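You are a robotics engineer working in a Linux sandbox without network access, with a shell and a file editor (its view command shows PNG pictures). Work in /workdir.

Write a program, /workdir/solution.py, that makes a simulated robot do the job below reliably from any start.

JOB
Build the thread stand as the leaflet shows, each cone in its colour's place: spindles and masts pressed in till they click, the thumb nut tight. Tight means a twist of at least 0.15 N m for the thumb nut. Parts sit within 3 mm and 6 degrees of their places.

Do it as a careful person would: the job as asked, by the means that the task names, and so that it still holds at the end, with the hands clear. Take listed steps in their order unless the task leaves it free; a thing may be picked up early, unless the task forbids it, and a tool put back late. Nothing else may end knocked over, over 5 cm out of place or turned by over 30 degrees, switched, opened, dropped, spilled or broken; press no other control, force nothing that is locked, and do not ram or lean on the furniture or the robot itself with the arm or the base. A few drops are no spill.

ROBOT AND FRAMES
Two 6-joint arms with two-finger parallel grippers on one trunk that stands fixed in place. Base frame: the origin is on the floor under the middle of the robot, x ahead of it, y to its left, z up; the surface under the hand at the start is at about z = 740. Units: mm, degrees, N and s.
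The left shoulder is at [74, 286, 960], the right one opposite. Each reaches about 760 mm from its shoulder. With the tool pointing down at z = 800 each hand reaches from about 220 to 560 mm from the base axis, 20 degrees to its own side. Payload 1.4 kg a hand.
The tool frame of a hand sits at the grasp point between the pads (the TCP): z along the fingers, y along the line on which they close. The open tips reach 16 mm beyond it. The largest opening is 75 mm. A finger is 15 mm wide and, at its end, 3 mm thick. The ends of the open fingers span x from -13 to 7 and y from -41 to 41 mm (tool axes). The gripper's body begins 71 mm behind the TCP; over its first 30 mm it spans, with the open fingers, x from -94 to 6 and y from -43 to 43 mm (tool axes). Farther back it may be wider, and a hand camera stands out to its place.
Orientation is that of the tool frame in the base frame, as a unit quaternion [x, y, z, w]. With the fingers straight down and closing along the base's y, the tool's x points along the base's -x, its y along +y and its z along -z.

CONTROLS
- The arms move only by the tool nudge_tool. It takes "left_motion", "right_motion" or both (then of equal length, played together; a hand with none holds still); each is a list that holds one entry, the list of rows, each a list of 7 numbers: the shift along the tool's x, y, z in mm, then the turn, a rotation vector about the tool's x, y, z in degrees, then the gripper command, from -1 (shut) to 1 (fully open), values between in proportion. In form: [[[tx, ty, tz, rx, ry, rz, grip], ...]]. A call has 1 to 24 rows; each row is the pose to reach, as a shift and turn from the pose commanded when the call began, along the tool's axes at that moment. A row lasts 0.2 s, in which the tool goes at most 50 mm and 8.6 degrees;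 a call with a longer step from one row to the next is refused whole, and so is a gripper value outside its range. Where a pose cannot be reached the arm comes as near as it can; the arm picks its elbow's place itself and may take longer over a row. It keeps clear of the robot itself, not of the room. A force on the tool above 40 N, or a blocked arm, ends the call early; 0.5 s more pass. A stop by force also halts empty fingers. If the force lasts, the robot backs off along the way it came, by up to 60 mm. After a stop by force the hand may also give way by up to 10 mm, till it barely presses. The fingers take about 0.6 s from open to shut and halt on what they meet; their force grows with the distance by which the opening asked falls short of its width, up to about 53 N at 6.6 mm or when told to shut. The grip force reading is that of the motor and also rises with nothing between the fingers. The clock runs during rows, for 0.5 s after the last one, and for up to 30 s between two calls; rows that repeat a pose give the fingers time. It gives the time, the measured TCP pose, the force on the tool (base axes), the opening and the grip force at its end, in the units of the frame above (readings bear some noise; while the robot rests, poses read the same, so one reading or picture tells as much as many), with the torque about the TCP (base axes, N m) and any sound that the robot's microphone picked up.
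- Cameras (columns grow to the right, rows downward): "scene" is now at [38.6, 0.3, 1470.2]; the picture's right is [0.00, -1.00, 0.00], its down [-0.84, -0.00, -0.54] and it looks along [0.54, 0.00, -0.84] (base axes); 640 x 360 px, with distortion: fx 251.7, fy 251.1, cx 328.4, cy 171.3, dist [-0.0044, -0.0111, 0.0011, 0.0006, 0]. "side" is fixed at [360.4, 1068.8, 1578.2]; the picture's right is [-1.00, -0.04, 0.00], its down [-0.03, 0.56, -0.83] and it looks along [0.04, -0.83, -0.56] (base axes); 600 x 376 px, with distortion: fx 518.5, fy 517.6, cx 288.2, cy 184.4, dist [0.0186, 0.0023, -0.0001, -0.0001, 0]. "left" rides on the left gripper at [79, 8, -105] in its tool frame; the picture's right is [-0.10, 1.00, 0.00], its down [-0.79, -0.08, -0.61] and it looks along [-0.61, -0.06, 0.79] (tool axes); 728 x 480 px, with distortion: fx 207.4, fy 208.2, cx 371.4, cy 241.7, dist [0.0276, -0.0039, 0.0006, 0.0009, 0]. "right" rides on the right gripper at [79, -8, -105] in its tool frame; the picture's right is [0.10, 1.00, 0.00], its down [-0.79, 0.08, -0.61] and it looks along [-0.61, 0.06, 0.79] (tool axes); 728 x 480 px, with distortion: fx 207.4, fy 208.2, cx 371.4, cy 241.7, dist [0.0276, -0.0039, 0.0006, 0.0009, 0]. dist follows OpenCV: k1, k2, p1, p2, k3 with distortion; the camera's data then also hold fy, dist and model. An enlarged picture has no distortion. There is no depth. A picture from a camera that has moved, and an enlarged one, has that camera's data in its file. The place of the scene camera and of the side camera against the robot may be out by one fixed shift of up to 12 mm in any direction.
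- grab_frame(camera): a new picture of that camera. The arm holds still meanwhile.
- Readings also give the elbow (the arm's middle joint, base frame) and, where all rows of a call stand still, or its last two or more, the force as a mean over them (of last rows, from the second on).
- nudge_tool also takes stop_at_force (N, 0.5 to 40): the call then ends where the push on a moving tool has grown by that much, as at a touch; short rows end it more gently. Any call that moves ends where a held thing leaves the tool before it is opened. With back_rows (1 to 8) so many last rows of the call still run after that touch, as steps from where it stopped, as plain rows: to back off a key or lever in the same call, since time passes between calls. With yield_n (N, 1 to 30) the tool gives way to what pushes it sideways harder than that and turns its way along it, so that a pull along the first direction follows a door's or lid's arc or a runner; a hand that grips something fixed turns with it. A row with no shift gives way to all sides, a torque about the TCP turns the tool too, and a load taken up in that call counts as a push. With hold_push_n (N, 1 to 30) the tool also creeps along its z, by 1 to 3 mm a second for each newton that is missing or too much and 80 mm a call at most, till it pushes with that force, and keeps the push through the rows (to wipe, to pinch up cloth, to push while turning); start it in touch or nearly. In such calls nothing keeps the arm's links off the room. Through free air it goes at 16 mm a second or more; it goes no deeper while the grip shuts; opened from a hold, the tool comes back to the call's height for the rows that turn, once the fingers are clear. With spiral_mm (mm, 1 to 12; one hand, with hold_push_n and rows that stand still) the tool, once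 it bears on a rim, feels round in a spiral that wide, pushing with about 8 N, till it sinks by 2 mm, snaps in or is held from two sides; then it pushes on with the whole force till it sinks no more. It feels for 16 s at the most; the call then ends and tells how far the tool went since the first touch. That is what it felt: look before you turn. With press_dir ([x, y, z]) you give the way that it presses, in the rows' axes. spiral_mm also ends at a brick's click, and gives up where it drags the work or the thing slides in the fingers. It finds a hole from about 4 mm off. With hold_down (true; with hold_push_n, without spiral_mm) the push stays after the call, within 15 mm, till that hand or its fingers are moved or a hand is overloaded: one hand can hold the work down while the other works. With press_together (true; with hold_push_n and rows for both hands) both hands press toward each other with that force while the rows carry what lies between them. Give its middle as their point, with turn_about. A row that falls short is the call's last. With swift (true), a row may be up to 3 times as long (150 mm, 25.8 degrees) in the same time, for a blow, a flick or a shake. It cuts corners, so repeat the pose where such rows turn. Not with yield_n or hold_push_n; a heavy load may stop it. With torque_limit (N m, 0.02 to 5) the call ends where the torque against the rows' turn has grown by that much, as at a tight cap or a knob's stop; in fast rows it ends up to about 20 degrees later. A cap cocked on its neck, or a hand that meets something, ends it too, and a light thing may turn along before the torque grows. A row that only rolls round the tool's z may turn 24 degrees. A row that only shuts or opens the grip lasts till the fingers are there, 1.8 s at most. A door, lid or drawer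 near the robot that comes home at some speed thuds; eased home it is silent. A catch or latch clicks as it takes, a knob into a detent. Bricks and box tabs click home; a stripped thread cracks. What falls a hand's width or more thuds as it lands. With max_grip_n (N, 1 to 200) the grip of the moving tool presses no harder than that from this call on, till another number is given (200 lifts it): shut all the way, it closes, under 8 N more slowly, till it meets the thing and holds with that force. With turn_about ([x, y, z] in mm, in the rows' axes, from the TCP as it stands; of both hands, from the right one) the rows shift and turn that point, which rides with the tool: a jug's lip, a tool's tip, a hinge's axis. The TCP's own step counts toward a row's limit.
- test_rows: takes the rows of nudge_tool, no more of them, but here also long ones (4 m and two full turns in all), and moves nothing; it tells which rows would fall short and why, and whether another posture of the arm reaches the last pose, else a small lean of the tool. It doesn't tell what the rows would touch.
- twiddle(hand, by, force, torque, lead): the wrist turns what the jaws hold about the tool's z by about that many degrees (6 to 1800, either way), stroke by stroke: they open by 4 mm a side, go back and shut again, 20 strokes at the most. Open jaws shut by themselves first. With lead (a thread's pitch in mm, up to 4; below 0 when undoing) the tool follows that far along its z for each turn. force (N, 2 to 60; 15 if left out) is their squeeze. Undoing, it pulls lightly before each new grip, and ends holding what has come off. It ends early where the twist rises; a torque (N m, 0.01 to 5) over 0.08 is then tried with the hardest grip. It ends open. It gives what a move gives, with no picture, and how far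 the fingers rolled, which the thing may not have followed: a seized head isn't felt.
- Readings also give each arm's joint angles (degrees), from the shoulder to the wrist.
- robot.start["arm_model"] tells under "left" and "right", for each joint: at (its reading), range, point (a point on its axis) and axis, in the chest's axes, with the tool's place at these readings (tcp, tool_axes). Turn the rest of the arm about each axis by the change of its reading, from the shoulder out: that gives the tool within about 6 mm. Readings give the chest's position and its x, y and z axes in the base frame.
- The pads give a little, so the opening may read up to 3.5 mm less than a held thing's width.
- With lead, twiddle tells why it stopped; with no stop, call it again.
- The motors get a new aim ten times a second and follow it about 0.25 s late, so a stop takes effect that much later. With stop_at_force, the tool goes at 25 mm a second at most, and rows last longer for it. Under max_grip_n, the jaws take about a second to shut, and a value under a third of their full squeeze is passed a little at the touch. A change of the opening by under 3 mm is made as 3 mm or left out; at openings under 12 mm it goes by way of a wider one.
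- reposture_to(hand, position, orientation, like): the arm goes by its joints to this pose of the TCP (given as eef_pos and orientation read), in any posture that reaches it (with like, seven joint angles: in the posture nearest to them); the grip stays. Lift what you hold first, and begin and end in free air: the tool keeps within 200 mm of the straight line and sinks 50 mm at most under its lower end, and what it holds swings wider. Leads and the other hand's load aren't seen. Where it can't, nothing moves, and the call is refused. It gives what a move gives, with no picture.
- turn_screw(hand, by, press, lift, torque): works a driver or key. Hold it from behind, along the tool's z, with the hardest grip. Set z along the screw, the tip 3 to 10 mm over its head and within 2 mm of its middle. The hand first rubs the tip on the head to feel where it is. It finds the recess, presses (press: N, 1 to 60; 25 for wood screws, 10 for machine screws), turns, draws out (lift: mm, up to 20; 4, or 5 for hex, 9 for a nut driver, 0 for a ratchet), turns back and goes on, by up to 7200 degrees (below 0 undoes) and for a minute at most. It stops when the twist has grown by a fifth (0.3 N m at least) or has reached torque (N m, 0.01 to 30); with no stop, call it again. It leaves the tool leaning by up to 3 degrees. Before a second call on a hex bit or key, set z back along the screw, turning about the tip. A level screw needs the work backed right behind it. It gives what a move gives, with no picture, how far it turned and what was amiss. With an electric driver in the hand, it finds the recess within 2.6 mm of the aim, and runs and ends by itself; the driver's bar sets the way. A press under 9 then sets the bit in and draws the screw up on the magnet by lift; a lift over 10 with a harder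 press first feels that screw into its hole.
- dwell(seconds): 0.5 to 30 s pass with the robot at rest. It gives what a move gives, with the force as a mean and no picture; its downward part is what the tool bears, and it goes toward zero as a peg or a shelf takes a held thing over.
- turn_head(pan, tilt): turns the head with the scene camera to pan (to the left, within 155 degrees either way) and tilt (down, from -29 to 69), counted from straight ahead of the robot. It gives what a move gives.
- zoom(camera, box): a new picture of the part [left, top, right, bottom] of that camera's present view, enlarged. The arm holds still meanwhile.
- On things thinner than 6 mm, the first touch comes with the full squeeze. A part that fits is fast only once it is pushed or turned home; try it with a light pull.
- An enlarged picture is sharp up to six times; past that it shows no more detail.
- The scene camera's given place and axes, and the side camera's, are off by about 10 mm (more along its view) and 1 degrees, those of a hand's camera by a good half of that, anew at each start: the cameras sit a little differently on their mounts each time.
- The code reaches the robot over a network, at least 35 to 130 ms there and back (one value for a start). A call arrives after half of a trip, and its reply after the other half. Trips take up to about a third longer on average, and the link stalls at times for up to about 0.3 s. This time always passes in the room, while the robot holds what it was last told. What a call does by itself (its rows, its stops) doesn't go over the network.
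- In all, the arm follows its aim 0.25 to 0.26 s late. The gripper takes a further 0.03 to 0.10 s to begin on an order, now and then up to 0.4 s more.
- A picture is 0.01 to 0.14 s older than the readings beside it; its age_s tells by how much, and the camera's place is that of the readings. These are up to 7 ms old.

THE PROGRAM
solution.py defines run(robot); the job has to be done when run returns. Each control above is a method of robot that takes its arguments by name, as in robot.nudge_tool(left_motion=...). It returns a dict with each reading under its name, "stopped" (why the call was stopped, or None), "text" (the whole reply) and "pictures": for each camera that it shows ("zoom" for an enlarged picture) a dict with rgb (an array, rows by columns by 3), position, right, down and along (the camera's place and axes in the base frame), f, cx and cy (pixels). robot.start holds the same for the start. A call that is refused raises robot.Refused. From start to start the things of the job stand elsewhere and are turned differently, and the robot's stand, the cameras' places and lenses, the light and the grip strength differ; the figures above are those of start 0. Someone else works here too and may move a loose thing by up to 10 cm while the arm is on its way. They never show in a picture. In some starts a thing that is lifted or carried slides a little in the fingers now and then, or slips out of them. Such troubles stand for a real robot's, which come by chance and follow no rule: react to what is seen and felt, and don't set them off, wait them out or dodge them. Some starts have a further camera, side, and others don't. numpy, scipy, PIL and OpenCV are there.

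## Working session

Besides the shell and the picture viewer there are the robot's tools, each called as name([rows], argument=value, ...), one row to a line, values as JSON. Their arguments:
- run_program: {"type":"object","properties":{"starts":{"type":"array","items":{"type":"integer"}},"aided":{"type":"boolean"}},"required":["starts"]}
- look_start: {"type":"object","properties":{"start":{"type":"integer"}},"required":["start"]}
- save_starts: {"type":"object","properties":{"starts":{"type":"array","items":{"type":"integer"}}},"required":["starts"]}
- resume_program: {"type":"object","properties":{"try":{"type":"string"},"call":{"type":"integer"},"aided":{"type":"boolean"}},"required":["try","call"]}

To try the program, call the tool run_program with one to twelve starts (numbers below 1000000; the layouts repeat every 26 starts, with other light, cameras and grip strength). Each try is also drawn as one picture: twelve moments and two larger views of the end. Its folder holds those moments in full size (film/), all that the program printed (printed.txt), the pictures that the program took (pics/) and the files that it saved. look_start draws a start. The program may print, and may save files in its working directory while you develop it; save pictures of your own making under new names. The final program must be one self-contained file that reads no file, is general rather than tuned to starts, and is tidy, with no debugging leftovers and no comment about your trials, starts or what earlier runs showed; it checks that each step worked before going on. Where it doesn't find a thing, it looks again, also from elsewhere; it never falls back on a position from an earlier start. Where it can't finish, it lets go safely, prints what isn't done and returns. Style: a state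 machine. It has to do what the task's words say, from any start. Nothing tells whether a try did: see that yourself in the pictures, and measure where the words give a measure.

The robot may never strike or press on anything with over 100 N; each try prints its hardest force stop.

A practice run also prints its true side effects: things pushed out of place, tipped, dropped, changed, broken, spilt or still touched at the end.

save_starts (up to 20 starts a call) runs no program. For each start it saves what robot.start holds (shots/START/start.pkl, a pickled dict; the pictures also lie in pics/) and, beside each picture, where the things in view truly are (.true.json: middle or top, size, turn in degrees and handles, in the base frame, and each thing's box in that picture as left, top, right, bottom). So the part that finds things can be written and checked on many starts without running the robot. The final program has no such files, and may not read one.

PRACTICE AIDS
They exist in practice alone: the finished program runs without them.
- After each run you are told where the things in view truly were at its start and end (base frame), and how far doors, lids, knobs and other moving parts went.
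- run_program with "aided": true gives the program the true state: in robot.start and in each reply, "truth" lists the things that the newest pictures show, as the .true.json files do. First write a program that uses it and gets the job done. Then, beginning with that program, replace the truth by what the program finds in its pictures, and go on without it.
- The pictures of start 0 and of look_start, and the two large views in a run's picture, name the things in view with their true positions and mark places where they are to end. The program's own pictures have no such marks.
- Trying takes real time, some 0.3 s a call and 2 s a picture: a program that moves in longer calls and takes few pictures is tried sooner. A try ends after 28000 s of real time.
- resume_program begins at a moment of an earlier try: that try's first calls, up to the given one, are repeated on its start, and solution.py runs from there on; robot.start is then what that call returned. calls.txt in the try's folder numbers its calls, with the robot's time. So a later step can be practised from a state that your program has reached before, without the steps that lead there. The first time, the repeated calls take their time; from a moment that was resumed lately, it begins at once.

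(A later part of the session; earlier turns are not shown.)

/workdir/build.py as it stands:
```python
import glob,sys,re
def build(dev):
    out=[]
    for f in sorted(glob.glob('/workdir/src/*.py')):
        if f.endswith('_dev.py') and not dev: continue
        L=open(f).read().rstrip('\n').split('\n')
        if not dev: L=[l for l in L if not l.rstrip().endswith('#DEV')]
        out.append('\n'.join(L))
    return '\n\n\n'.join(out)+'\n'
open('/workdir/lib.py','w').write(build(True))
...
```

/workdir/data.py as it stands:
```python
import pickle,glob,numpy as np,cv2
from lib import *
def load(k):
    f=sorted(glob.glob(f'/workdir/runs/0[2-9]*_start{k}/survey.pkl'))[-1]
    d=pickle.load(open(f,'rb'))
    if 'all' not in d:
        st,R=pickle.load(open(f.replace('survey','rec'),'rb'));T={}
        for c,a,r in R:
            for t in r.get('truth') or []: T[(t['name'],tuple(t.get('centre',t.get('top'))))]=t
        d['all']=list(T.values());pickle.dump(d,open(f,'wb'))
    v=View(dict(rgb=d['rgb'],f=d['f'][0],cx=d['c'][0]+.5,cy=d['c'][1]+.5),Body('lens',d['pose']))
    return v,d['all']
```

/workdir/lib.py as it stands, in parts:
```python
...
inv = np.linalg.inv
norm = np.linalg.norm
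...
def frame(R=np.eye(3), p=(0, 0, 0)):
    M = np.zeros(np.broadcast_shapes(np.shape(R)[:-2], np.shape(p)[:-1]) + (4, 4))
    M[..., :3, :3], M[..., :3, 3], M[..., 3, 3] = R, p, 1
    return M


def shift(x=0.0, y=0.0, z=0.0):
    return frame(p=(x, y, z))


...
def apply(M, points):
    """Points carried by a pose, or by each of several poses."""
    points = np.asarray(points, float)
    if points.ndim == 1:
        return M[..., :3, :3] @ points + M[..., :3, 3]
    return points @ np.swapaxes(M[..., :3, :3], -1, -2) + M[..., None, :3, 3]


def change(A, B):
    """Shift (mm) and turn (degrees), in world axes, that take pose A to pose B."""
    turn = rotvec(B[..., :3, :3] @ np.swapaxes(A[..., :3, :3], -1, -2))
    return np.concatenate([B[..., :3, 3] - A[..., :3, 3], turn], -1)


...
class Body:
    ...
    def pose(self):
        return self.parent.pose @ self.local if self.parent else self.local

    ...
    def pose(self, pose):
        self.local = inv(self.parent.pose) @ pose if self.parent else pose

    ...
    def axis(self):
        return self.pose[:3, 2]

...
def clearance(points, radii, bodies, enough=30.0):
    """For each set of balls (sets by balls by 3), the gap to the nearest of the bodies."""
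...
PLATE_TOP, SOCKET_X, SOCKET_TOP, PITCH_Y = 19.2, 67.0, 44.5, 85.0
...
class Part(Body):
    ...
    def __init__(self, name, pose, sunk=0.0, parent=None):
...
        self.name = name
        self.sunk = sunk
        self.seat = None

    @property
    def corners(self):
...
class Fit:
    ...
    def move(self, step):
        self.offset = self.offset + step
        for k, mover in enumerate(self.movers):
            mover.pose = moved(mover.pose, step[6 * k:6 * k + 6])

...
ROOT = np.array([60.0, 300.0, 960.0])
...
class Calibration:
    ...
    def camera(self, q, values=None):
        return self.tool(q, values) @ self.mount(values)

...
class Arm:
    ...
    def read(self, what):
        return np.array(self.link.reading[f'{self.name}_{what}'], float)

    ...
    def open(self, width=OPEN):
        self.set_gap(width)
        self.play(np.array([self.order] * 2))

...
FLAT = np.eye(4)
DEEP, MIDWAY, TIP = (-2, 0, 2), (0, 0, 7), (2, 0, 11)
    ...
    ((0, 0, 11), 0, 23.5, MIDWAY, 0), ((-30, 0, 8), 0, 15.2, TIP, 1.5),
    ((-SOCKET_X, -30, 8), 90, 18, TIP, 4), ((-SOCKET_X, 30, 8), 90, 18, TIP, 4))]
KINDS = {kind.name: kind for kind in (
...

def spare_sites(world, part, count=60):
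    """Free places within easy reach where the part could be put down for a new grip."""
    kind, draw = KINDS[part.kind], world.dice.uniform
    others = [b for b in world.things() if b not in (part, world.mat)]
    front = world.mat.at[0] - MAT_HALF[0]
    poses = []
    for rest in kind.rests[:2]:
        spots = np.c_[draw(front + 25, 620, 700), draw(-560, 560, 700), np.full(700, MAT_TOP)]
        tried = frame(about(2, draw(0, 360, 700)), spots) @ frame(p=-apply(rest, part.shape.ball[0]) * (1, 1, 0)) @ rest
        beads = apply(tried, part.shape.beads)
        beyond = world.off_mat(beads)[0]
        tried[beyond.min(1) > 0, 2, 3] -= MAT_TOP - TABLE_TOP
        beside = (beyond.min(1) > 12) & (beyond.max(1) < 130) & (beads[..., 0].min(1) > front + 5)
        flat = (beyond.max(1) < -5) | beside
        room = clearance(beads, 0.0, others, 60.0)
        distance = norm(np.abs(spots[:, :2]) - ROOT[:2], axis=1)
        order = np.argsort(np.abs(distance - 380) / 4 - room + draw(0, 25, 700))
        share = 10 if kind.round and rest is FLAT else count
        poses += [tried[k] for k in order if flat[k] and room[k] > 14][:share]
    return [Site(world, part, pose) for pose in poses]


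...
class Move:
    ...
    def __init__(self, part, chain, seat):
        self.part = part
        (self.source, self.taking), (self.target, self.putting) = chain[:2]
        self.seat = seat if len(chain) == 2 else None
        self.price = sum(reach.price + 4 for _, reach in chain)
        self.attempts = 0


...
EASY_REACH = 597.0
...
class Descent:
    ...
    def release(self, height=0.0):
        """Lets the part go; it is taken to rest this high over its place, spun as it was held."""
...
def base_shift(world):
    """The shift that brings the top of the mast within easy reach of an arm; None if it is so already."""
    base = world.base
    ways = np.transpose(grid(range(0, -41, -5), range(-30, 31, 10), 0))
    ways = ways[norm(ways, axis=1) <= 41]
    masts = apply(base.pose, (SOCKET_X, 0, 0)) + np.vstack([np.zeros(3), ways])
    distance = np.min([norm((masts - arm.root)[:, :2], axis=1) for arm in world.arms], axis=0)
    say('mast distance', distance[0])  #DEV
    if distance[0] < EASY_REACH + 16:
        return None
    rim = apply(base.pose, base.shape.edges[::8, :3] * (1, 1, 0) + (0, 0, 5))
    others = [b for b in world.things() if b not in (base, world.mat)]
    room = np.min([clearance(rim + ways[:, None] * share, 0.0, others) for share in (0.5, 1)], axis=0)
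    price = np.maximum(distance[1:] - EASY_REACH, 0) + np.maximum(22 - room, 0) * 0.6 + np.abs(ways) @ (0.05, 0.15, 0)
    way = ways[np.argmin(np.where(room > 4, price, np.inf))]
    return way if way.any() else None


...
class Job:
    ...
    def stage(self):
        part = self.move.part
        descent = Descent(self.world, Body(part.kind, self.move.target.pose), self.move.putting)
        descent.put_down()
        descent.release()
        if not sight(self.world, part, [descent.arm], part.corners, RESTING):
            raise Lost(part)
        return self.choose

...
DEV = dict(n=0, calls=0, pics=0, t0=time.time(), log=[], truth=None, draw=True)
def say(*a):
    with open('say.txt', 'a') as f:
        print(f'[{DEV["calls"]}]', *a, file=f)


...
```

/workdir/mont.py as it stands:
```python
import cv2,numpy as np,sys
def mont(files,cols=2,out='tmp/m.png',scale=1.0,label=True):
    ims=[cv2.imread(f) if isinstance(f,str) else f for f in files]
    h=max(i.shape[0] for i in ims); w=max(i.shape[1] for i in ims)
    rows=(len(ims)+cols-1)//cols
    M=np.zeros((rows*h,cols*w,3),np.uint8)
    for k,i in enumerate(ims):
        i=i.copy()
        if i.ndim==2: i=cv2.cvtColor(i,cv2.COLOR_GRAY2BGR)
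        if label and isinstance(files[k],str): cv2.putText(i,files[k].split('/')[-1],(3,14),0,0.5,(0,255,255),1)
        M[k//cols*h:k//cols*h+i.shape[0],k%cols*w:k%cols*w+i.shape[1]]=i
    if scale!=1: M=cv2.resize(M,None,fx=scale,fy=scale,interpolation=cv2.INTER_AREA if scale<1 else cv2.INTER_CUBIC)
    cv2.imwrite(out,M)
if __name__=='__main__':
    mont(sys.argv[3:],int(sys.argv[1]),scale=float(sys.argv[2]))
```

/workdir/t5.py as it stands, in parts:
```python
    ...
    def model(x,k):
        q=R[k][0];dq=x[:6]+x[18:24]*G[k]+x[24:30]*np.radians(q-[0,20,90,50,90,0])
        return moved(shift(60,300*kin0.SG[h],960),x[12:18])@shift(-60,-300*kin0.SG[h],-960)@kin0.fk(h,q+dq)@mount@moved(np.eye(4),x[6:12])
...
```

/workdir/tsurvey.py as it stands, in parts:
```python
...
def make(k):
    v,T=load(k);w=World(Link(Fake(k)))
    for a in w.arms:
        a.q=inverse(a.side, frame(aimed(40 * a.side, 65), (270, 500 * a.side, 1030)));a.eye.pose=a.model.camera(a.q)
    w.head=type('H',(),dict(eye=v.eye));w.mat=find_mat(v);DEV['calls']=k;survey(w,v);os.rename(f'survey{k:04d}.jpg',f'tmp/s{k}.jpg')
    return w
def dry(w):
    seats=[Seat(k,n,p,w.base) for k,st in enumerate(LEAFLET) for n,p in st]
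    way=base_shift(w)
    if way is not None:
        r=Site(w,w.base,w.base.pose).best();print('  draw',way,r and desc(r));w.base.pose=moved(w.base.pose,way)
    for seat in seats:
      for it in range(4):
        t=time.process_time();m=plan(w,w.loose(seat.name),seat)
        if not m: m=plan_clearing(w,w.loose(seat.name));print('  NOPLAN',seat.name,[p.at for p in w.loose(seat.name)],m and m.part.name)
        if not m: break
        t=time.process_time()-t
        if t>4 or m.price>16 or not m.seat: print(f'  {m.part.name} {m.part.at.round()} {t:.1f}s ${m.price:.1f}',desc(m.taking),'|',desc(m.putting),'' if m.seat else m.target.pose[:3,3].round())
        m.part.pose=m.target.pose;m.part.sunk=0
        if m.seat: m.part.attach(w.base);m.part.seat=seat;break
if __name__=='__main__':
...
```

```bash
cd /workdir && cat > ed.py <<'E'
def sub(f,a,b,n=1):
    import glob
    f=glob.glob(f'/workdir/src/{f}*.py')[0] if len(f)==2 else f
    s=open(f).read();assert s.count(a)>=1,(f,a);open(f,'w').write(s.replace(a,b) if n==0 else s.replace(a,b,n))
def cut(f,a,b,new=''):
    import glob
    f=glob.glob(f'/workdir/src/{f}*.py')[0]
    s=open(f).read();i=s.index(a);j=s.index(b,i) if b else len(s);open(f,'w').write(s[:i]+new+s[j:])
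E
python3 - <<'E'
from ed import *
sub('55',"    for rest in kind.rests[:2]:\n","    for rest in [rest for rest in kind.rests if rest is FLAT or (abs(rest[2, 2]) < 0.5 and part.axis[2] < 0.9)]:\n")
sub('55',"share = 10 if kind.round and rest is FLAT else count","share = 14 if kind.round and rest is FLAT else count")
sub('55',"def spare_sites(world, part, count=60):","def spare_sites(world, part, count=90):")
sub('55',"    poses = []\n    for rest","    poses = [pose for pose in part.onward if clearance(apply(pose, part.shape.beads)[None], 0.0, others)[0] > 8]\n    for rest")
sub('55',"        self.attempts = 0\n","        self.onward = [site.pose for site, _ in chain[3:-1:2]]\n        self.attempts = 0\n")
sub('25',"        self.seat = None\n","        self.seat = None\n        self.onward = []\n")
sub('70',"        descent.release()\n","        descent.release()\n        part.onward = self.move.onward\n")
sub('55',"""    ((-SOCKET_X, -30, 8), 90, 18, TIP, 4), ((-SOCKET_X, 30, 8), 90, 18, TIP, 4))]""","""    ((-SOCKET_X, -30, 8), 90, 18, TIP, 2.5), ((-SOCKET_X, 30, 8), 90, 18, TIP, 2.5))]""")
sub('60',"""    distance = np.min([norm((masts - arm.root)[:, :2], axis=1) for arm in world.arms], axis=0)
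    say('mast distance', distance[0])  #DEV
    if distance[0] < EASY_REACH + 16:
        return None
""","""    distances = np.array([norm((masts - arm.root)[:, :2], axis=1) for arm in world.arms])
    say('mast distance', distances[:, 0])  #DEV
    if distances[:, 0].min() < EASY_REACH + 16:
        return None
    stock = np.mean([body.at for body in world.fixtures] or [base.at], axis=0)
    distance = distances[np.argmin(distances[:, 0] + [norm(arm.root - stock) / 10 for arm in world.arms])]
""")
sub('tsurvey.py',"    return w\n","""    b=next(t['centre'] for t in T if t['name']=='black mast');G=w.base.pose@inv(shift(b[0]+45.4,b[1]+200,749))
    for a in w.arms:
        root=frame(p=ROOT*(1,a.side,1));a.model.values[:6]=change(root,G@root);a.eye.pose=a.model.camera(a.q)
    return w
""")
sub('tsurvey.py',"m.part.sunk=0\n","m.part.sunk=0;m.part.onward=m.onward\n")
E
python3 build.py; python3 tsurvey.py 26 27 28 29 30 31 > tmp/o1 2>&1 & python3 tsurvey.py 32 33 34 35 36 37 > tmp/o2 2>&1; wait; cat tmp/o1 tmp/o2 | grep -v "\$\(9\|10\)\.[0-9] "; python3 mont.py 2 0.4 tmp/s29.jpg tmp/s31.jpg tmp/s33.jpg tmp/s37.jpg
```

```text
== 26 [484.93 -93.33 749.  ] [] 7 11.3
== 27 [551.02  12.67 749.  ] [] 8 12.2
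  draw [-25. -30.   0.] r p43 az-1 d0 $1.0
  guide [ 658. -330.  749.] 0.4s $32.6 r p45 az-2 d0 $0.7 | r p45 az-6 d0 $4.9 [490. 158. 749.]
  guide [490. 158. 749.] 0.1s $18.9 r p38 az-6 d0 $8.9 | r p38 az-1 d0 $2.1 
== 28 [539.25  48.59 749.  ] [] 8 12.3
  guide [ 612. -312.  749.] 0.9s $35.3 r p52 az33 d0 $0.9 | r p52 az-5 d0 $1.1 [396.  21. 749.]
  guide [396.  21. 749.] 0.6s $25.2 l p60 az-5 d0 $1.1 | l p60 az102 d0 $2.2 [478. 340. 749.]
  collar [ 423. -318.  757.] 2.0s $24.4 r p45 az0 d0 $1.9 | r p45 az67 d0 $1.9 [431. 238. 749.]
  nut [ 442. -437.  740.] 0.9s $19.6 r p52 az-10 d0 $0.8 | r p52 az44 d0 $0.7 [425. 127. 749.]
== 29 [ 511.06 -104.64  749.  ] [] 11 19.3
  nut [ 358. -207.  752.] 0.9s $18.4 r p67 az141 d0 $3.6 | r p45 az80 d0 $6.8 
== 30 [497.13 -58.51 749.  ] [] 6 6.5
  yellow cone [670. 348. 768.] 5.9s $27.9 l p45 az1 d0 $4.7 | l p45 az-75 d0 $4.7 [363. 281. 777.]
  guide [ 548. -301.  749.] 0.6s $24.7 r p53 az53 d0 $2.6 | r p52 az-46 d0 $2.3 [ 599. -305.  749.]
== 31 [ 519.27 -101.74  749.  ] [] 14 6.8
  nut [ 341. -431.  746.] 0.4s $17.8 r p81 az176 d0 $3.2 | r p37 az80 d0 $6.6 
== 32 [482.47 -51.56 749.  ] [] 6 7.9
  navy cone [647. 393. 768.] 4.0s $27.2 l p44 az39 d0 $4.3 | l p45 az-75 d0 $4.7 [349. 281. 777.]
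  guide [ 592. -342.  749.] 0.5s $20.9 r p53 az-0 d0 $0.7 | r p52 az15 d0 $0.8 [ 580. -343.  749.]
== 33 [558.76  -9.97 749.  ] [] 8 11.7
  draw [-20. -30.   0.] l p42 az1 d0 $1.0
  guide [ 720. -369.  749.] 0.7s $35.7 r p53 az17 d0 $2.1 | r p52 az97 d0 $2.9 [520. 160. 749.]
  guide [520. 160. 749.] 0.4s $22.2 l p52 az7 d0 $0.8 | l p52 az-0 d0 $0.9 [475. 132. 749.]
== 34 [492.11 -63.   749.  ] [] 6 14.3
== 35 [478.43 -53.49 749.  ] [] 5 10.6
  yellow cone [646. 239. 768.] 5.5s $27.5 l p45 az-0 d0 $4.3 | l p45 az-60 d0 $4.6 [332. 318. 777.]
  guide [ 503. -306.  749.] 0.5s $26.2 r p60 az-86 d0 $3.8 | r p60 az-6 d0 $2.3 [ 430. -579.  740.]
== 36 [567.86 -48.47 749.  ] [] 8 17.0
  NOPLAN holder [array([778.75, 264.57, 740.02])] yellow cone
  guide [ 665. -400.  753.] 0.7s $33.2 r p51 az31 d0 $1.2 | r p45 az70 d0 $0.8 [485. 141. 749.]
  guide [485. 141. 749.] 0.5s $23.1 l p52 az-110 d0 $1.9 | l p52 az5 d0 $1.0 [500.  55. 749.]
== 37 [541.47 -65.76 749.  ] [] 10 7.2
  NOPLAN dish [array([742.51, 196.54, 739.98])] None
  guide [ 561. -327.  749.] 0.7s $38.9 r p52 az18 d0 $0.8 | r p52 az56 d0 $0.8 [426. 109. 749.]
  guide [426. 109. 749.] 0.5s $23.7 l p60 az-124 d0 $2.3 | l p60 az4 d0 $1.0 [465. 117. 749.]
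```

View /workdir/tmp/m.png

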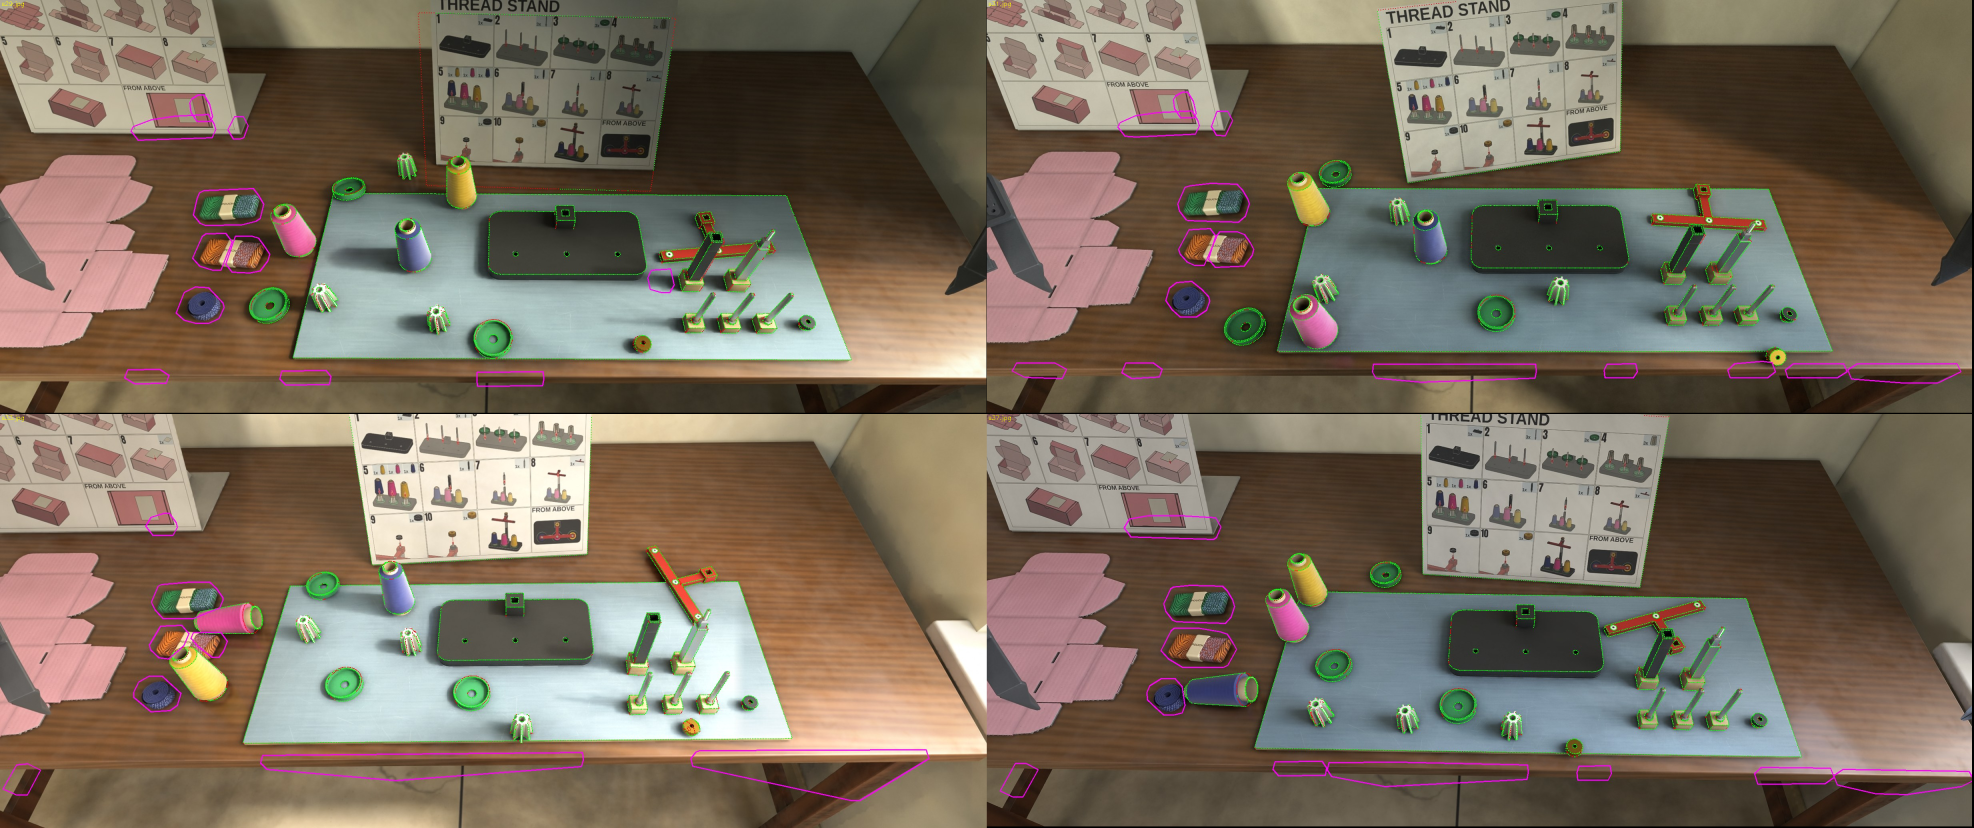

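```bash
cd /workdir; ls; wc -l src/*.py; cat build.py ed.py
```

```text
__pycache__
build.py
bundle.py
data.py
dims.py
ed.py
exp.py
geo.py
kin0.py
lib.py
mont.py
off.py
ov.py
pics
plot.py
runs
say.txt
shots
solution.py
src
start0
t1.py
t10.py
t11.py
t12.py
t13.py
t14.py
t15.py
t16.py
t17.py
t2.py
t3.py
t4.py
t5.py
t6.py
t7.py
t8.py
t9.py
tmp
tplan.py
truth.py
tsurvey.py
    17 src/00_head.py
   114 src/10_math.py
   191 src/20_shape.py
   151 src/25_parts.py
   215 src/30_vision.py
   138 src/40_kinematics.py
   294 src/45_robot.py
   213 src/50_world.py
   258 src/55_plan.py
   291 src/57_survey.py
    81 src/58_search.py
   301 src/60_steps.py
   120 src/65_nut.py
   221 src/70_machine.py
   138 src/95_dev.py
  2743 total
import glob,sys,re
def build(dev):
    out=[]
    for f in sorted(glob.glob('/workdir/src/*.py')):
        if f.endswith('_dev.py') and not dev: continue
        L=open(f).read().rstrip('\n').split('\n')
        if not dev: L=[l for l in L if not l.rstrip().endswith('#DEV')]
        out.append('\n'.join(L))
    return '\n\n\n'.join(out)+'\n'
open('/workdir/lib.py','w').write(build(True))
if len(sys.argv)>1: open('/workdir/solution.py','w').write(build(sys.argv[1]=='dev').replace('RESUME = None','RESUME = '+repr(glob.glob('/workdir/runs/'+sys.argv[2]+'*')[0] if len(sys.argv)>2 else None)))
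def sub(f,a,b,n=1):
    import glob
    f=glob.glob(f'/workdir/src/{f}*.py')[0] if len(f)==2 else f
    s=open(f).read();assert s.count(a)>=1,(f,a);open(f,'w').write(s.replace(a,b) if n==0 else s.replace(a,b,n))
def cut(f,a,b,new=''):
    import glob
    f=glob.glob(f'/workdir/src/{f}*.py')[0]
    s=open(f).read();i=s.index(a);j=s.index(b,i) if b else len(s);open(f,'w').write(s[:i]+new+s[j:])
```

```bash
cd /workdir; cat src/00_head.py src/10_math.py src/20_shape.py src/25_parts.py
```

```text
"""Builds the thread stand as its leaflet shows."""

import contextlib
import copy
import functools
import itertools

import cv2
import numpy as np
from scipy.linalg import block_diag
from scipy.sparse.csgraph import dijkstra
from scipy.spatial import ConvexHull
from scipy.spatial.transform import Rotation


class Setback(Exception):
    """A step did not work out; the state machine decides what to try next."""
# ---------------------------------------------------------------- geometry

EX, EY, EZ = np.eye(3)
inv = np.linalg.inv
norm = np.linalg.norm


def unit(v):
    v = np.asarray(v, float)
    return v / np.maximum(norm(v, axis=-1, keepdims=True), 1e-9)


def rotation(vector):
    """Rotation matrix of a rotation vector in degrees."""
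    return cv2.Rodrigues(np.radians(np.asarray(vector, float)))[0]


def rotvec(R):
    return Rotation.from_matrix(R).as_rotvec(degrees=True)


def about(k, degrees):
    """Rotation matrices about the k-th axis."""
    a = np.radians(degrees)
    i, j = (k + 1) % 3, (k + 2) % 3
    R = np.zeros(np.shape(a) + (3, 3))
    R[..., k, k] = 1
    R[..., i, i] = R[..., j, j] = np.cos(a)
    R[..., j, i] = np.sin(a)
    R[..., i, j] = -np.sin(a)
    return R


def frame(R=np.eye(3), p=(0, 0, 0)):
    M = np.zeros(np.broadcast_shapes(np.shape(R)[:-2], np.shape(p)[:-1]) + (4, 4))
    M[..., :3, :3], M[..., :3, 3], M[..., 3, 3] = R, p, 1
    return M


def shift(x=0.0, y=0.0, z=0.0):
    return frame(p=(x, y, z))


def spin(degrees):
    return frame(about(2, degrees))


def apply(M, points):
    """Points carried by a pose, or by each of several poses."""
    points = np.asarray(points, float)
    if points.ndim == 1:
        return M[..., :3, :3] @ points + M[..., :3, 3]
    return points @ np.swapaxes(M[..., :3, :3], -1, -2) + M[..., None, :3, 3]


def change(A, B):
    """Shift (mm) and turn (degrees), in world axes, that take pose A to pose B."""
    turn = rotvec(B[..., :3, :3] @ np.swapaxes(A[..., :3, :3], -1, -2))
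    return np.concatenate([B[..., :3, 3] - A[..., :3, 3], turn], -1)


def moved(A, d):
    d = np.asarray(d, float)
    R = rotation(d[3:]) @ A[:3, :3] if len(d) > 3 else A[..., :3, :3]
    return frame(R, A[..., :3, 3] + d[:3])


def turned(A, vector, pivot):
    """Pose A after a turn about a point."""
    R = rotation(vector)
    return frame(R, pivot - R @ pivot) @ A


def between(A, B, count):
    """Evenly spaced poses after A, ending with B."""
    d = change(A, B)
    return np.array([moved(A, d * (k + 1) / count) for k in range(count)])


def angle(a, b):
    return np.degrees(np.arccos(np.clip((unit(a) * unit(b)).sum(-1), -1, 1)))


def bearing(v):
    return np.degrees(np.arctan2(v[..., 1], v[..., 0]))


def heading(degrees):
    return about(2, degrees)[..., 0]


def wrap(degrees, period=360.0):
    return (degrees + period / 2) % period - period / 2


def swing(a, b):
    """The rotation vector of the smallest turn from direction a to direction b."""
    axis = np.cross(a, b)
    return unit(axis if norm(axis) > 1e-6 else np.cross(a, (0.3, 0.9, 0.1))) * angle(a, b)


def aimed(azimuth, pitch, roll=0.0):
    """Tool orientation: fingers towards the azimuth, so far under the horizontal."""
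    return about(2, azimuth) @ about(1, np.add(pitch, 90)) @ about(2, roll)


def grid(*axes):
    """Every combination of the given values, one flat array for each."""
    return [a.ravel() for a in np.meshgrid(*[np.atleast_1d(a).astype(float) for a in axes], indexing='ij')]


def spread(mm, degrees):
    """Covariance of a pose; each figure is one number or one per world axis."""
    return np.diag(np.r_[np.broadcast_to(mm, 3), np.broadcast_to(degrees, 3)].astype(float) ** 2 + 1e-8)
# ---------------------------------------------------------------- shapes

def circle(radius, centre=(0, 0), count=32):
    a = np.arange(count) * 2 * np.pi / count
    return np.c_[np.cos(a), np.sin(a)] * radius + centre


def rectangle(x0, x1, y0, y1, radius=0.0):
    corners = np.array([[x1, y1], [x0, y1], [x0, y0], [x1, y0]], float)
    if not radius:
        return corners
    inner = corners - radius * np.array([[1, 1], [-1, 1], [-1, -1], [1, -1]])
    return np.array([c + radius * heading(90 * k + a)[:2] for k, c in enumerate(inner) for a in range(0, 91, 15)])


def square(side, x=0.0):
    return rectangle(x - side / 2, x + side / 2, -side / 2, side / 2)


def level(outline, z):
    return np.c_[outline, np.full(len(outline), float(z))]


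class Shape:
    """What a thing looks like (edges and round flanks) and the room it takes (convex solids)."""

    def __init__(self, step=1.0):
        self.step = step
        self.edges = np.zeros((0, 12))
        self.flanks = []
        self.solids = []
        self.corners = []

    def edge(self, a, b, normal, other=None):
        a, b = np.asarray(a, float), np.asarray(b, float)
        count = max(1, int(round(norm(b - a) / self.step + 0.01)))
        points = a + np.outer((np.arange(count) + 0.5) / count, b - a)
        rest = np.r_[(b - a) / count, normal, normal if other is None else other]
        self.edges = np.vstack([self.edges, np.c_[points, np.tile(rest, (count, 1))]])
        return self

    def rim(self, outline, z, up=1, hole=False):
        ring = level(outline, z)
        for a, b in zip(ring, np.roll(ring, -1, 0)):
            self.edge(a, b, EZ * up, None if hole else unit(np.cross(b - a, EZ)))
        return self

    def bore(self, radius, z0, z1):
        return self.rim(circle(radius, count=20), z0, -1, True).rim(circle(radius, count=20), z1, 1, True)

    def solid(self, points):
        planes = ConvexHull(points).equations
        self.solids.append(planes[np.unique(planes.round(3), axis=0, return_index=True)[1]])
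        self.corners.append(np.asarray(points, float))
        return self

    def prism(self, outline, z0, z1, foot=True, top=True):
        if foot:
            self.rim(outline, z0, -1)
        if top:
            self.rim(outline, z1)
        if len(outline) == 4:
            ring = level(outline, z0)
            for before, a, after in zip(np.roll(ring, 1, 0), ring, np.roll(ring, -1, 0)):
                self.edge(a, a + EZ * (z1 - z0), unit(np.cross(a - before, EZ)), unit(np.cross(after - a, EZ)))
        return self.solid(np.vstack([level(outline, z0), level(outline, z1)]))

    def drum(self, z0, r0, z1, r1, foot=True, top=True, full=True):
        if foot:
            self.rim(circle(r0), z0, -1)
        if top:
            self.rim(circle(r1), z1)
        self.flanks.append((z0, r0, z1, r1, max(2, int(round((z1 - z0) / self.step + 0.01)))))
        if full:
            self.solid(np.vstack([level(circle(r0, count=16), z0), level(circle(r1, count=16), z1)]))
        return self

    def wall(self, z0, z1, inner, outer):
        """A ring whose inside is free."""
        for k in range(12):
            corners = np.vstack([circle(r, count=12)[[k - 1, k]] for r in (inner / 0.966, outer)])
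            self.solid(np.vstack([level(corners, z0), level(corners, z1)]))
        return self

    def box(self, x0, x1, y0, y1, z0, z1):
        return self.solid(np.array(list(itertools.product((x0, x1), (y0, y1), (z0, z1)))))

    def outline(self, eye):
        """Edge points, their steps along the edge, and which of them face an eye at this place."""
        e = self.edges
        sight = unit(eye - e[:, :3])
        facing = [np.maximum((sight * e[:, 6:9]).sum(1), (sight * e[:, 9:]).sum(1)) > 0.08]
        points, steps = [e[:, :3]], [e[:, 3:6]]
        for z0, r0, z1, r1, count in self.flanks:
            cosine = (r0 + (r1 - r0) * (eye[2] - z0) / (z1 - z0)) / max(norm(eye[:2]), 1e-6)
            for side in (-1, 1):
                out = heading(bearing(eye) + side * np.degrees(np.arccos(np.clip(cosine, -1, 1))))
                a, b = out * r0 + EZ * z0, out * r1 + EZ * z1
                points.append(a + np.outer((np.arange(count) + 0.5) / count, b - a))
                steps.append(np.tile((b - a) / count, (count, 1)))
                facing.append(np.full(count, abs(cosine) < 0.95))
        return np.vstack(points), np.vstack(steps), np.concatenate(facing)

    def hides(self, eye, points, margin):
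        """Which points are behind this shape, grown by the margin."""
        hidden = np.zeros(len(points), bool)
        rays = points - eye
        for planes in self.solids:
            room = margin - planes[:, :3] @ eye - planes[:, 3]
            rate = rays @ planes[:, :3].T
            t = room / np.where(np.abs(rate) < 1e-9, 1e-9, rate)
            enter = np.where(rate < 0, t, 0).max(1)
            leave = np.where(rate >= 0, t, 1).min(1)
            hidden |= np.maximum(enter, 0) < np.minimum(leave, 1)
        return hidden

    def distance(self, points):
        """A lower bound of each point's distance; below zero inside."""
        return np.min([(points @ s[:, :3].T + s[:, 3]).max(1) for s in self.solids], axis=0)

    def tips(self):
        return np.vstack(self.corners)

    def ball(self):
        middle = (self.tips.min(0) + self.tips.max(0)) / 2
        return middle, float(norm(self.tips - middle, axis=1).max())

    def beads(self):
        """Points that fill the shape."""
        points = [c[:, None] + (c - c[:, None]) * t for c in self.corners for t in np.linspace(0, 0.5, 9)]
        points = np.vstack([p.reshape(-1, 3) for p in points])
        points = points[np.argsort(-norm(points - self.ball[0], axis=1), kind='stable')]
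        return points[np.unique(np.floor(points / 14), axis=0, return_index=True)[1]]


class Body:
    """Anything with a pose: a part, a fixture or a camera. It may ride on a parent."""

    def __init__(self, kind, pose, parent=None, shape=None):
        self.kind = kind
        self.parent = parent
        self.local = pose
        self.shape = shape or SHAPES.get(kind)

    @property
    def pose(self):
        return self.parent.pose @ self.local if self.parent else self.local

    @pose.setter
    def pose(self, pose):
        self.local = inv(self.parent.pose) @ pose if self.parent else pose

    @property
    def at(self):
        return self.pose[:3, 3]

    @property
    def axis(self):
        return self.pose[:3, 2]

    @property
    def middle(self):
        return apply(self.pose, self.shape.ball[0])

    def attach(self, parent):
        pose = self.pose
        self.parent = parent
        self.pose = pose

    def rides(self, other):
        return self is other or (self.parent is not None and self.parent.rides(other))


def clearance(points, radii, bodies, enough=30.0):
    """For each set of balls (sets by balls by 3), the gap to the nearest of the bodies."""
    flat = points.reshape(-1, 3)
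    radii = np.broadcast_to(radii, points.shape[:2]).ravel()
    low, high = flat.min(0), flat.max(0)
    gaps = np.full(len(flat), enough)
    for body in bodies:
        middle, reach = body.middle, body.shape.ball[1] + enough
        if norm(middle - np.clip(middle, low, high)) > reach + radii.max():
            continue
        near = np.flatnonzero(((flat - middle) ** 2).sum(1) < (reach + radii) ** 2)
        if len(near):
            found = body.shape.distance(apply(inv(body.pose), flat[near])) - radii[near]
            gaps[near] = np.minimum(gaps[near], found)
    return gaps.reshape(points.shape[:2]).min(1)
# ---------------------------------------------------------------- the things of the job

TABLE_TOP, MAT_TOP = 740.0, 749.0
MAT_HALF = np.array([159.8, 420.0])
PLATE_TOP, SOCKET_X, SOCKET_TOP, PITCH_Y = 19.2, 67.0, 44.5, 85.0
LEAFLET_FACE = frame(about(1, -60), (0, 0, 3))

# The leaflet's steps: for each part, its name and its place in the base's axes.
ROW = (0, PITCH_Y, -PITCH_Y)
LEAFLET = [
    [('spindle', (0, y, 6)) for y in ROW],
    [('dish', (0, y, 20)) for y in ROW],
    [('holder', (0, y, 23.2)) for y in ROW],
    [(f'{colour} cone', (0, y, 23.2)) for colour, y in zip(('pink', 'navy', 'yellow'), ROW)],
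    [('black mast', (SOCKET_X, 0, 23))],
    [('silver mast', (SOCKET_X, 0, 133))],
    [('guide', (SOCKET_X, 0, 245))],
    [('collar', (SOCKET_X, 0, 261))],
    [('nut', (SOCKET_X, 0, 269))],
]


def mat_shape():
    x, y = MAT_HALF
    return Shape(2.5).rim(rectangle(-x, x, -y, y), 0, hole=True).box(-x, x, -y, y, -9, 0)


def base_shape():
    shape = Shape().prism(rectangle(-39.1, 89.8, -130, 130, 20), 0, PLATE_TOP, foot=False)
    shape.prism(square(31.0, SOCKET_X), PLATE_TOP, SOCKET_TOP, foot=False)
    for y in (-PITCH_Y, 0, PITCH_Y):
        shape.rim(circle(4.2, (0, y), 20), PLATE_TOP, hole=True)
    return shape.rim(square(12.55, SOCKET_X), SOCKET_TOP, hole=True)


def spindle_shape():
    shape = Shape().drum(0, 1.9, 3, 3.9, top=False).drum(3, 3.9, 14, 3.9, False, False).drum(14, 6.8, 17, 6.8)
    return shape.drum(17, 3.9, 95, 3.9, False, False).drum(95, 3.9, 99, 1.7, False)


def dish_shape():
    shape = Shape().drum(0, 29, 11, 29, full=False).wall(3, 11, 26.5, 29)
    shape.rim(circle(26.5), 11, hole=True).bore(7.5, 0, 3)
    return shape.solid(np.vstack([level(circle(29, count=16), z) for z in (0, 3)]))


def holder_shape():
    shape = Shape().drum(0, 7.5, 45, 7.5, False, False).bore(4.45, 0, 45)
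    profile = np.array([[17.2, 0], [13.6, 40], [9.5, 45]])
    for k in range(8):
        out, side = heading(45 * k), heading(45 * k + 90)
        ridge = np.outer(profile[:, 0], out) + np.outer(profile[:, 1], EZ)
        for way in (-side, side):
            shape.edge(out * 8 + way * 1.2, ridge[0] + way * 1.2, way)
            shape.edge(ridge[0] + way * 1.2, ridge[1] + way * 1.2, way, out)
            shape.edge(ridge[1] + way * 1.2, ridge[2] + way * 1.2, way, unit(out + EZ))
        if k < 4:
            shape.solid(np.vstack([r + way * 1.2 for r in (ridge, ridge * (-1, -1, 1)) for way in (-side, side)]))
    return shape


def cone_shape():
    shape = Shape().drum(0, 20.3, 8, 19.7, top=False).drum(10, 27, 96, 19.6).rim(circle(18.6), 0, -1, True)
    return shape.drum(98, 12.2, 105, 11.7, False).rim(circle(10.3), 105, hole=True)


def black_shape():
    shape = Shape().prism(square(12), 0, 22.5, top=False).prism(square(18), 22.5, 132)
    return shape.rim(square(12.6), 132, hole=True)


def silver_shape():
    shape = Shape().prism(square(12), 0, 22.5, top=False).prism(square(16), 22.5, 111.7)
    shape.prism(square(10), 111.7, 123, False, False).box(-4, 4, -4, 4, 123, 128)
    return shape.drum(128, 2.9, 147, 2.9, False, False).drum(147, 2.9, 148, 2, False)


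def guide_shape():
    shape = Shape().prism(square(23.5), 0, 15.8).rim(square(10.8), 15.8, hole=True)
    shape.prism(rectangle(-76, -58, -97.8, 97.8), 0, 9.8).prism(rectangle(-60, -10, -7.6, 7.6), 0, 9.8)
    for y in (-PITCH_Y, 0, PITCH_Y):
        shape.rim(circle(5.8, (-SOCKET_X, y), 20), 11, hole=True)
    return shape


def leaflet_shape():
    face = apply(LEAFLET_FACE, level(rectangle(0, 300, -211, 211), 0))
    shape = Shape(4.0).solid(np.vstack([face, face * (1, 1, 0)]))
    for a, b in zip(face, np.roll(face, -1, 0)):
        shape.edge(a, b, LEAFLET_FACE[:3, 2])
    return shape


def finger_shape(side):
    """A finger, with its inner face on y = 0."""
    tip = [(x, t, 15.6) for x in (-5, 6.3) for t in (0, 2.2)]
    waist = [(x, t, -13) for x in (-30, 6.5) for t in (0, 7)]
    root = [(x, t, z) for x, z in ((-65, -50), (6, -50), (-80, -70), (6, -70)) for t in (0, 24)]
    shape = Shape().solid(np.array(tip + waist) * (1, side, 1)).solid(np.array(waist + root) * (1, side, 1))
    for a, b in (((-4.33, -0.43, 15), (-40.5, 1.38, -25)), ((6.3, 2.09, 14.5), (6.54, 6.82, -12.8)),
                 ((6.54, 6.82, -12.8), (6.04, 23.1, -50)), ((5.3, 0.3, 15.6), (5.3, 2.5, 15.6))):
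        shape.edge(np.multiply(a, (1, side, 1)), np.multiply(b, (1, side, 1)), EX)
    return shape


SHAPES = {
    'table': Shape().box(-100, 1200, -1200, 1200, -100, 0),
    'trunk': Shape().box(-200, 170, -420, 420, 600, 915).box(-100, 70, -70, 70, 900, 1600),
    'mat': mat_shape(),
    'leaflet': leaflet_shape(),
    'spindle block': Shape().prism(square(24.7), 0, 17.8),
    'mast block': Shape().prism(square(28.4), 0, 24.5),
    'peg': Shape().drum(0, 7, 8, 7, top=False),
    'base': base_shape(),
    'spindle': spindle_shape(),
    'dish': dish_shape(),
    'holder': holder_shape(),
    'cone': cone_shape(),
    'black mast': black_shape(),
    'silver mast': silver_shape(),
    'guide': guide_shape(),
    'collar': Shape().drum(0.3, 11, 7.7, 11).bore(3.7, 0, 8),
    'nut': Shape().drum(0, 7.5, 3.7, 7.5, top=False).drum(3.7, 12.3, 14, 12.3).bore(3.2, 0, 14.2),
    'finger': finger_shape(1),
    'thumb': finger_shape(-1),
    'palm': Shape().box(-94, 6, -43, 43, -101, -66).box(-76, -12, -32, 32, -205, -101),
    'lens': Shape().box(-14, 14, -14, 14, -25, 2),
}


class Part(Body):
    """A part to be fitted; `sunk` is how far it must rise to come free."""

    def __init__(self, name, pose, sunk=0.0, parent=None):
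        super().__init__('cone' if name.endswith('cone') else name, pose, parent)
        self.name = name
        self.sunk = sunk
        self.seat = None
        self.onward = []

    @property
    def corners(self):
        return apply(self.pose, self.shape.beads)


class Seat(Part):
    """The place of a part in the stand, and the leaflet's step that fills it."""

    def __init__(self, step, name, place, base):
        super().__init__(name, shift(*place), parent=base)
        self.step = step
```

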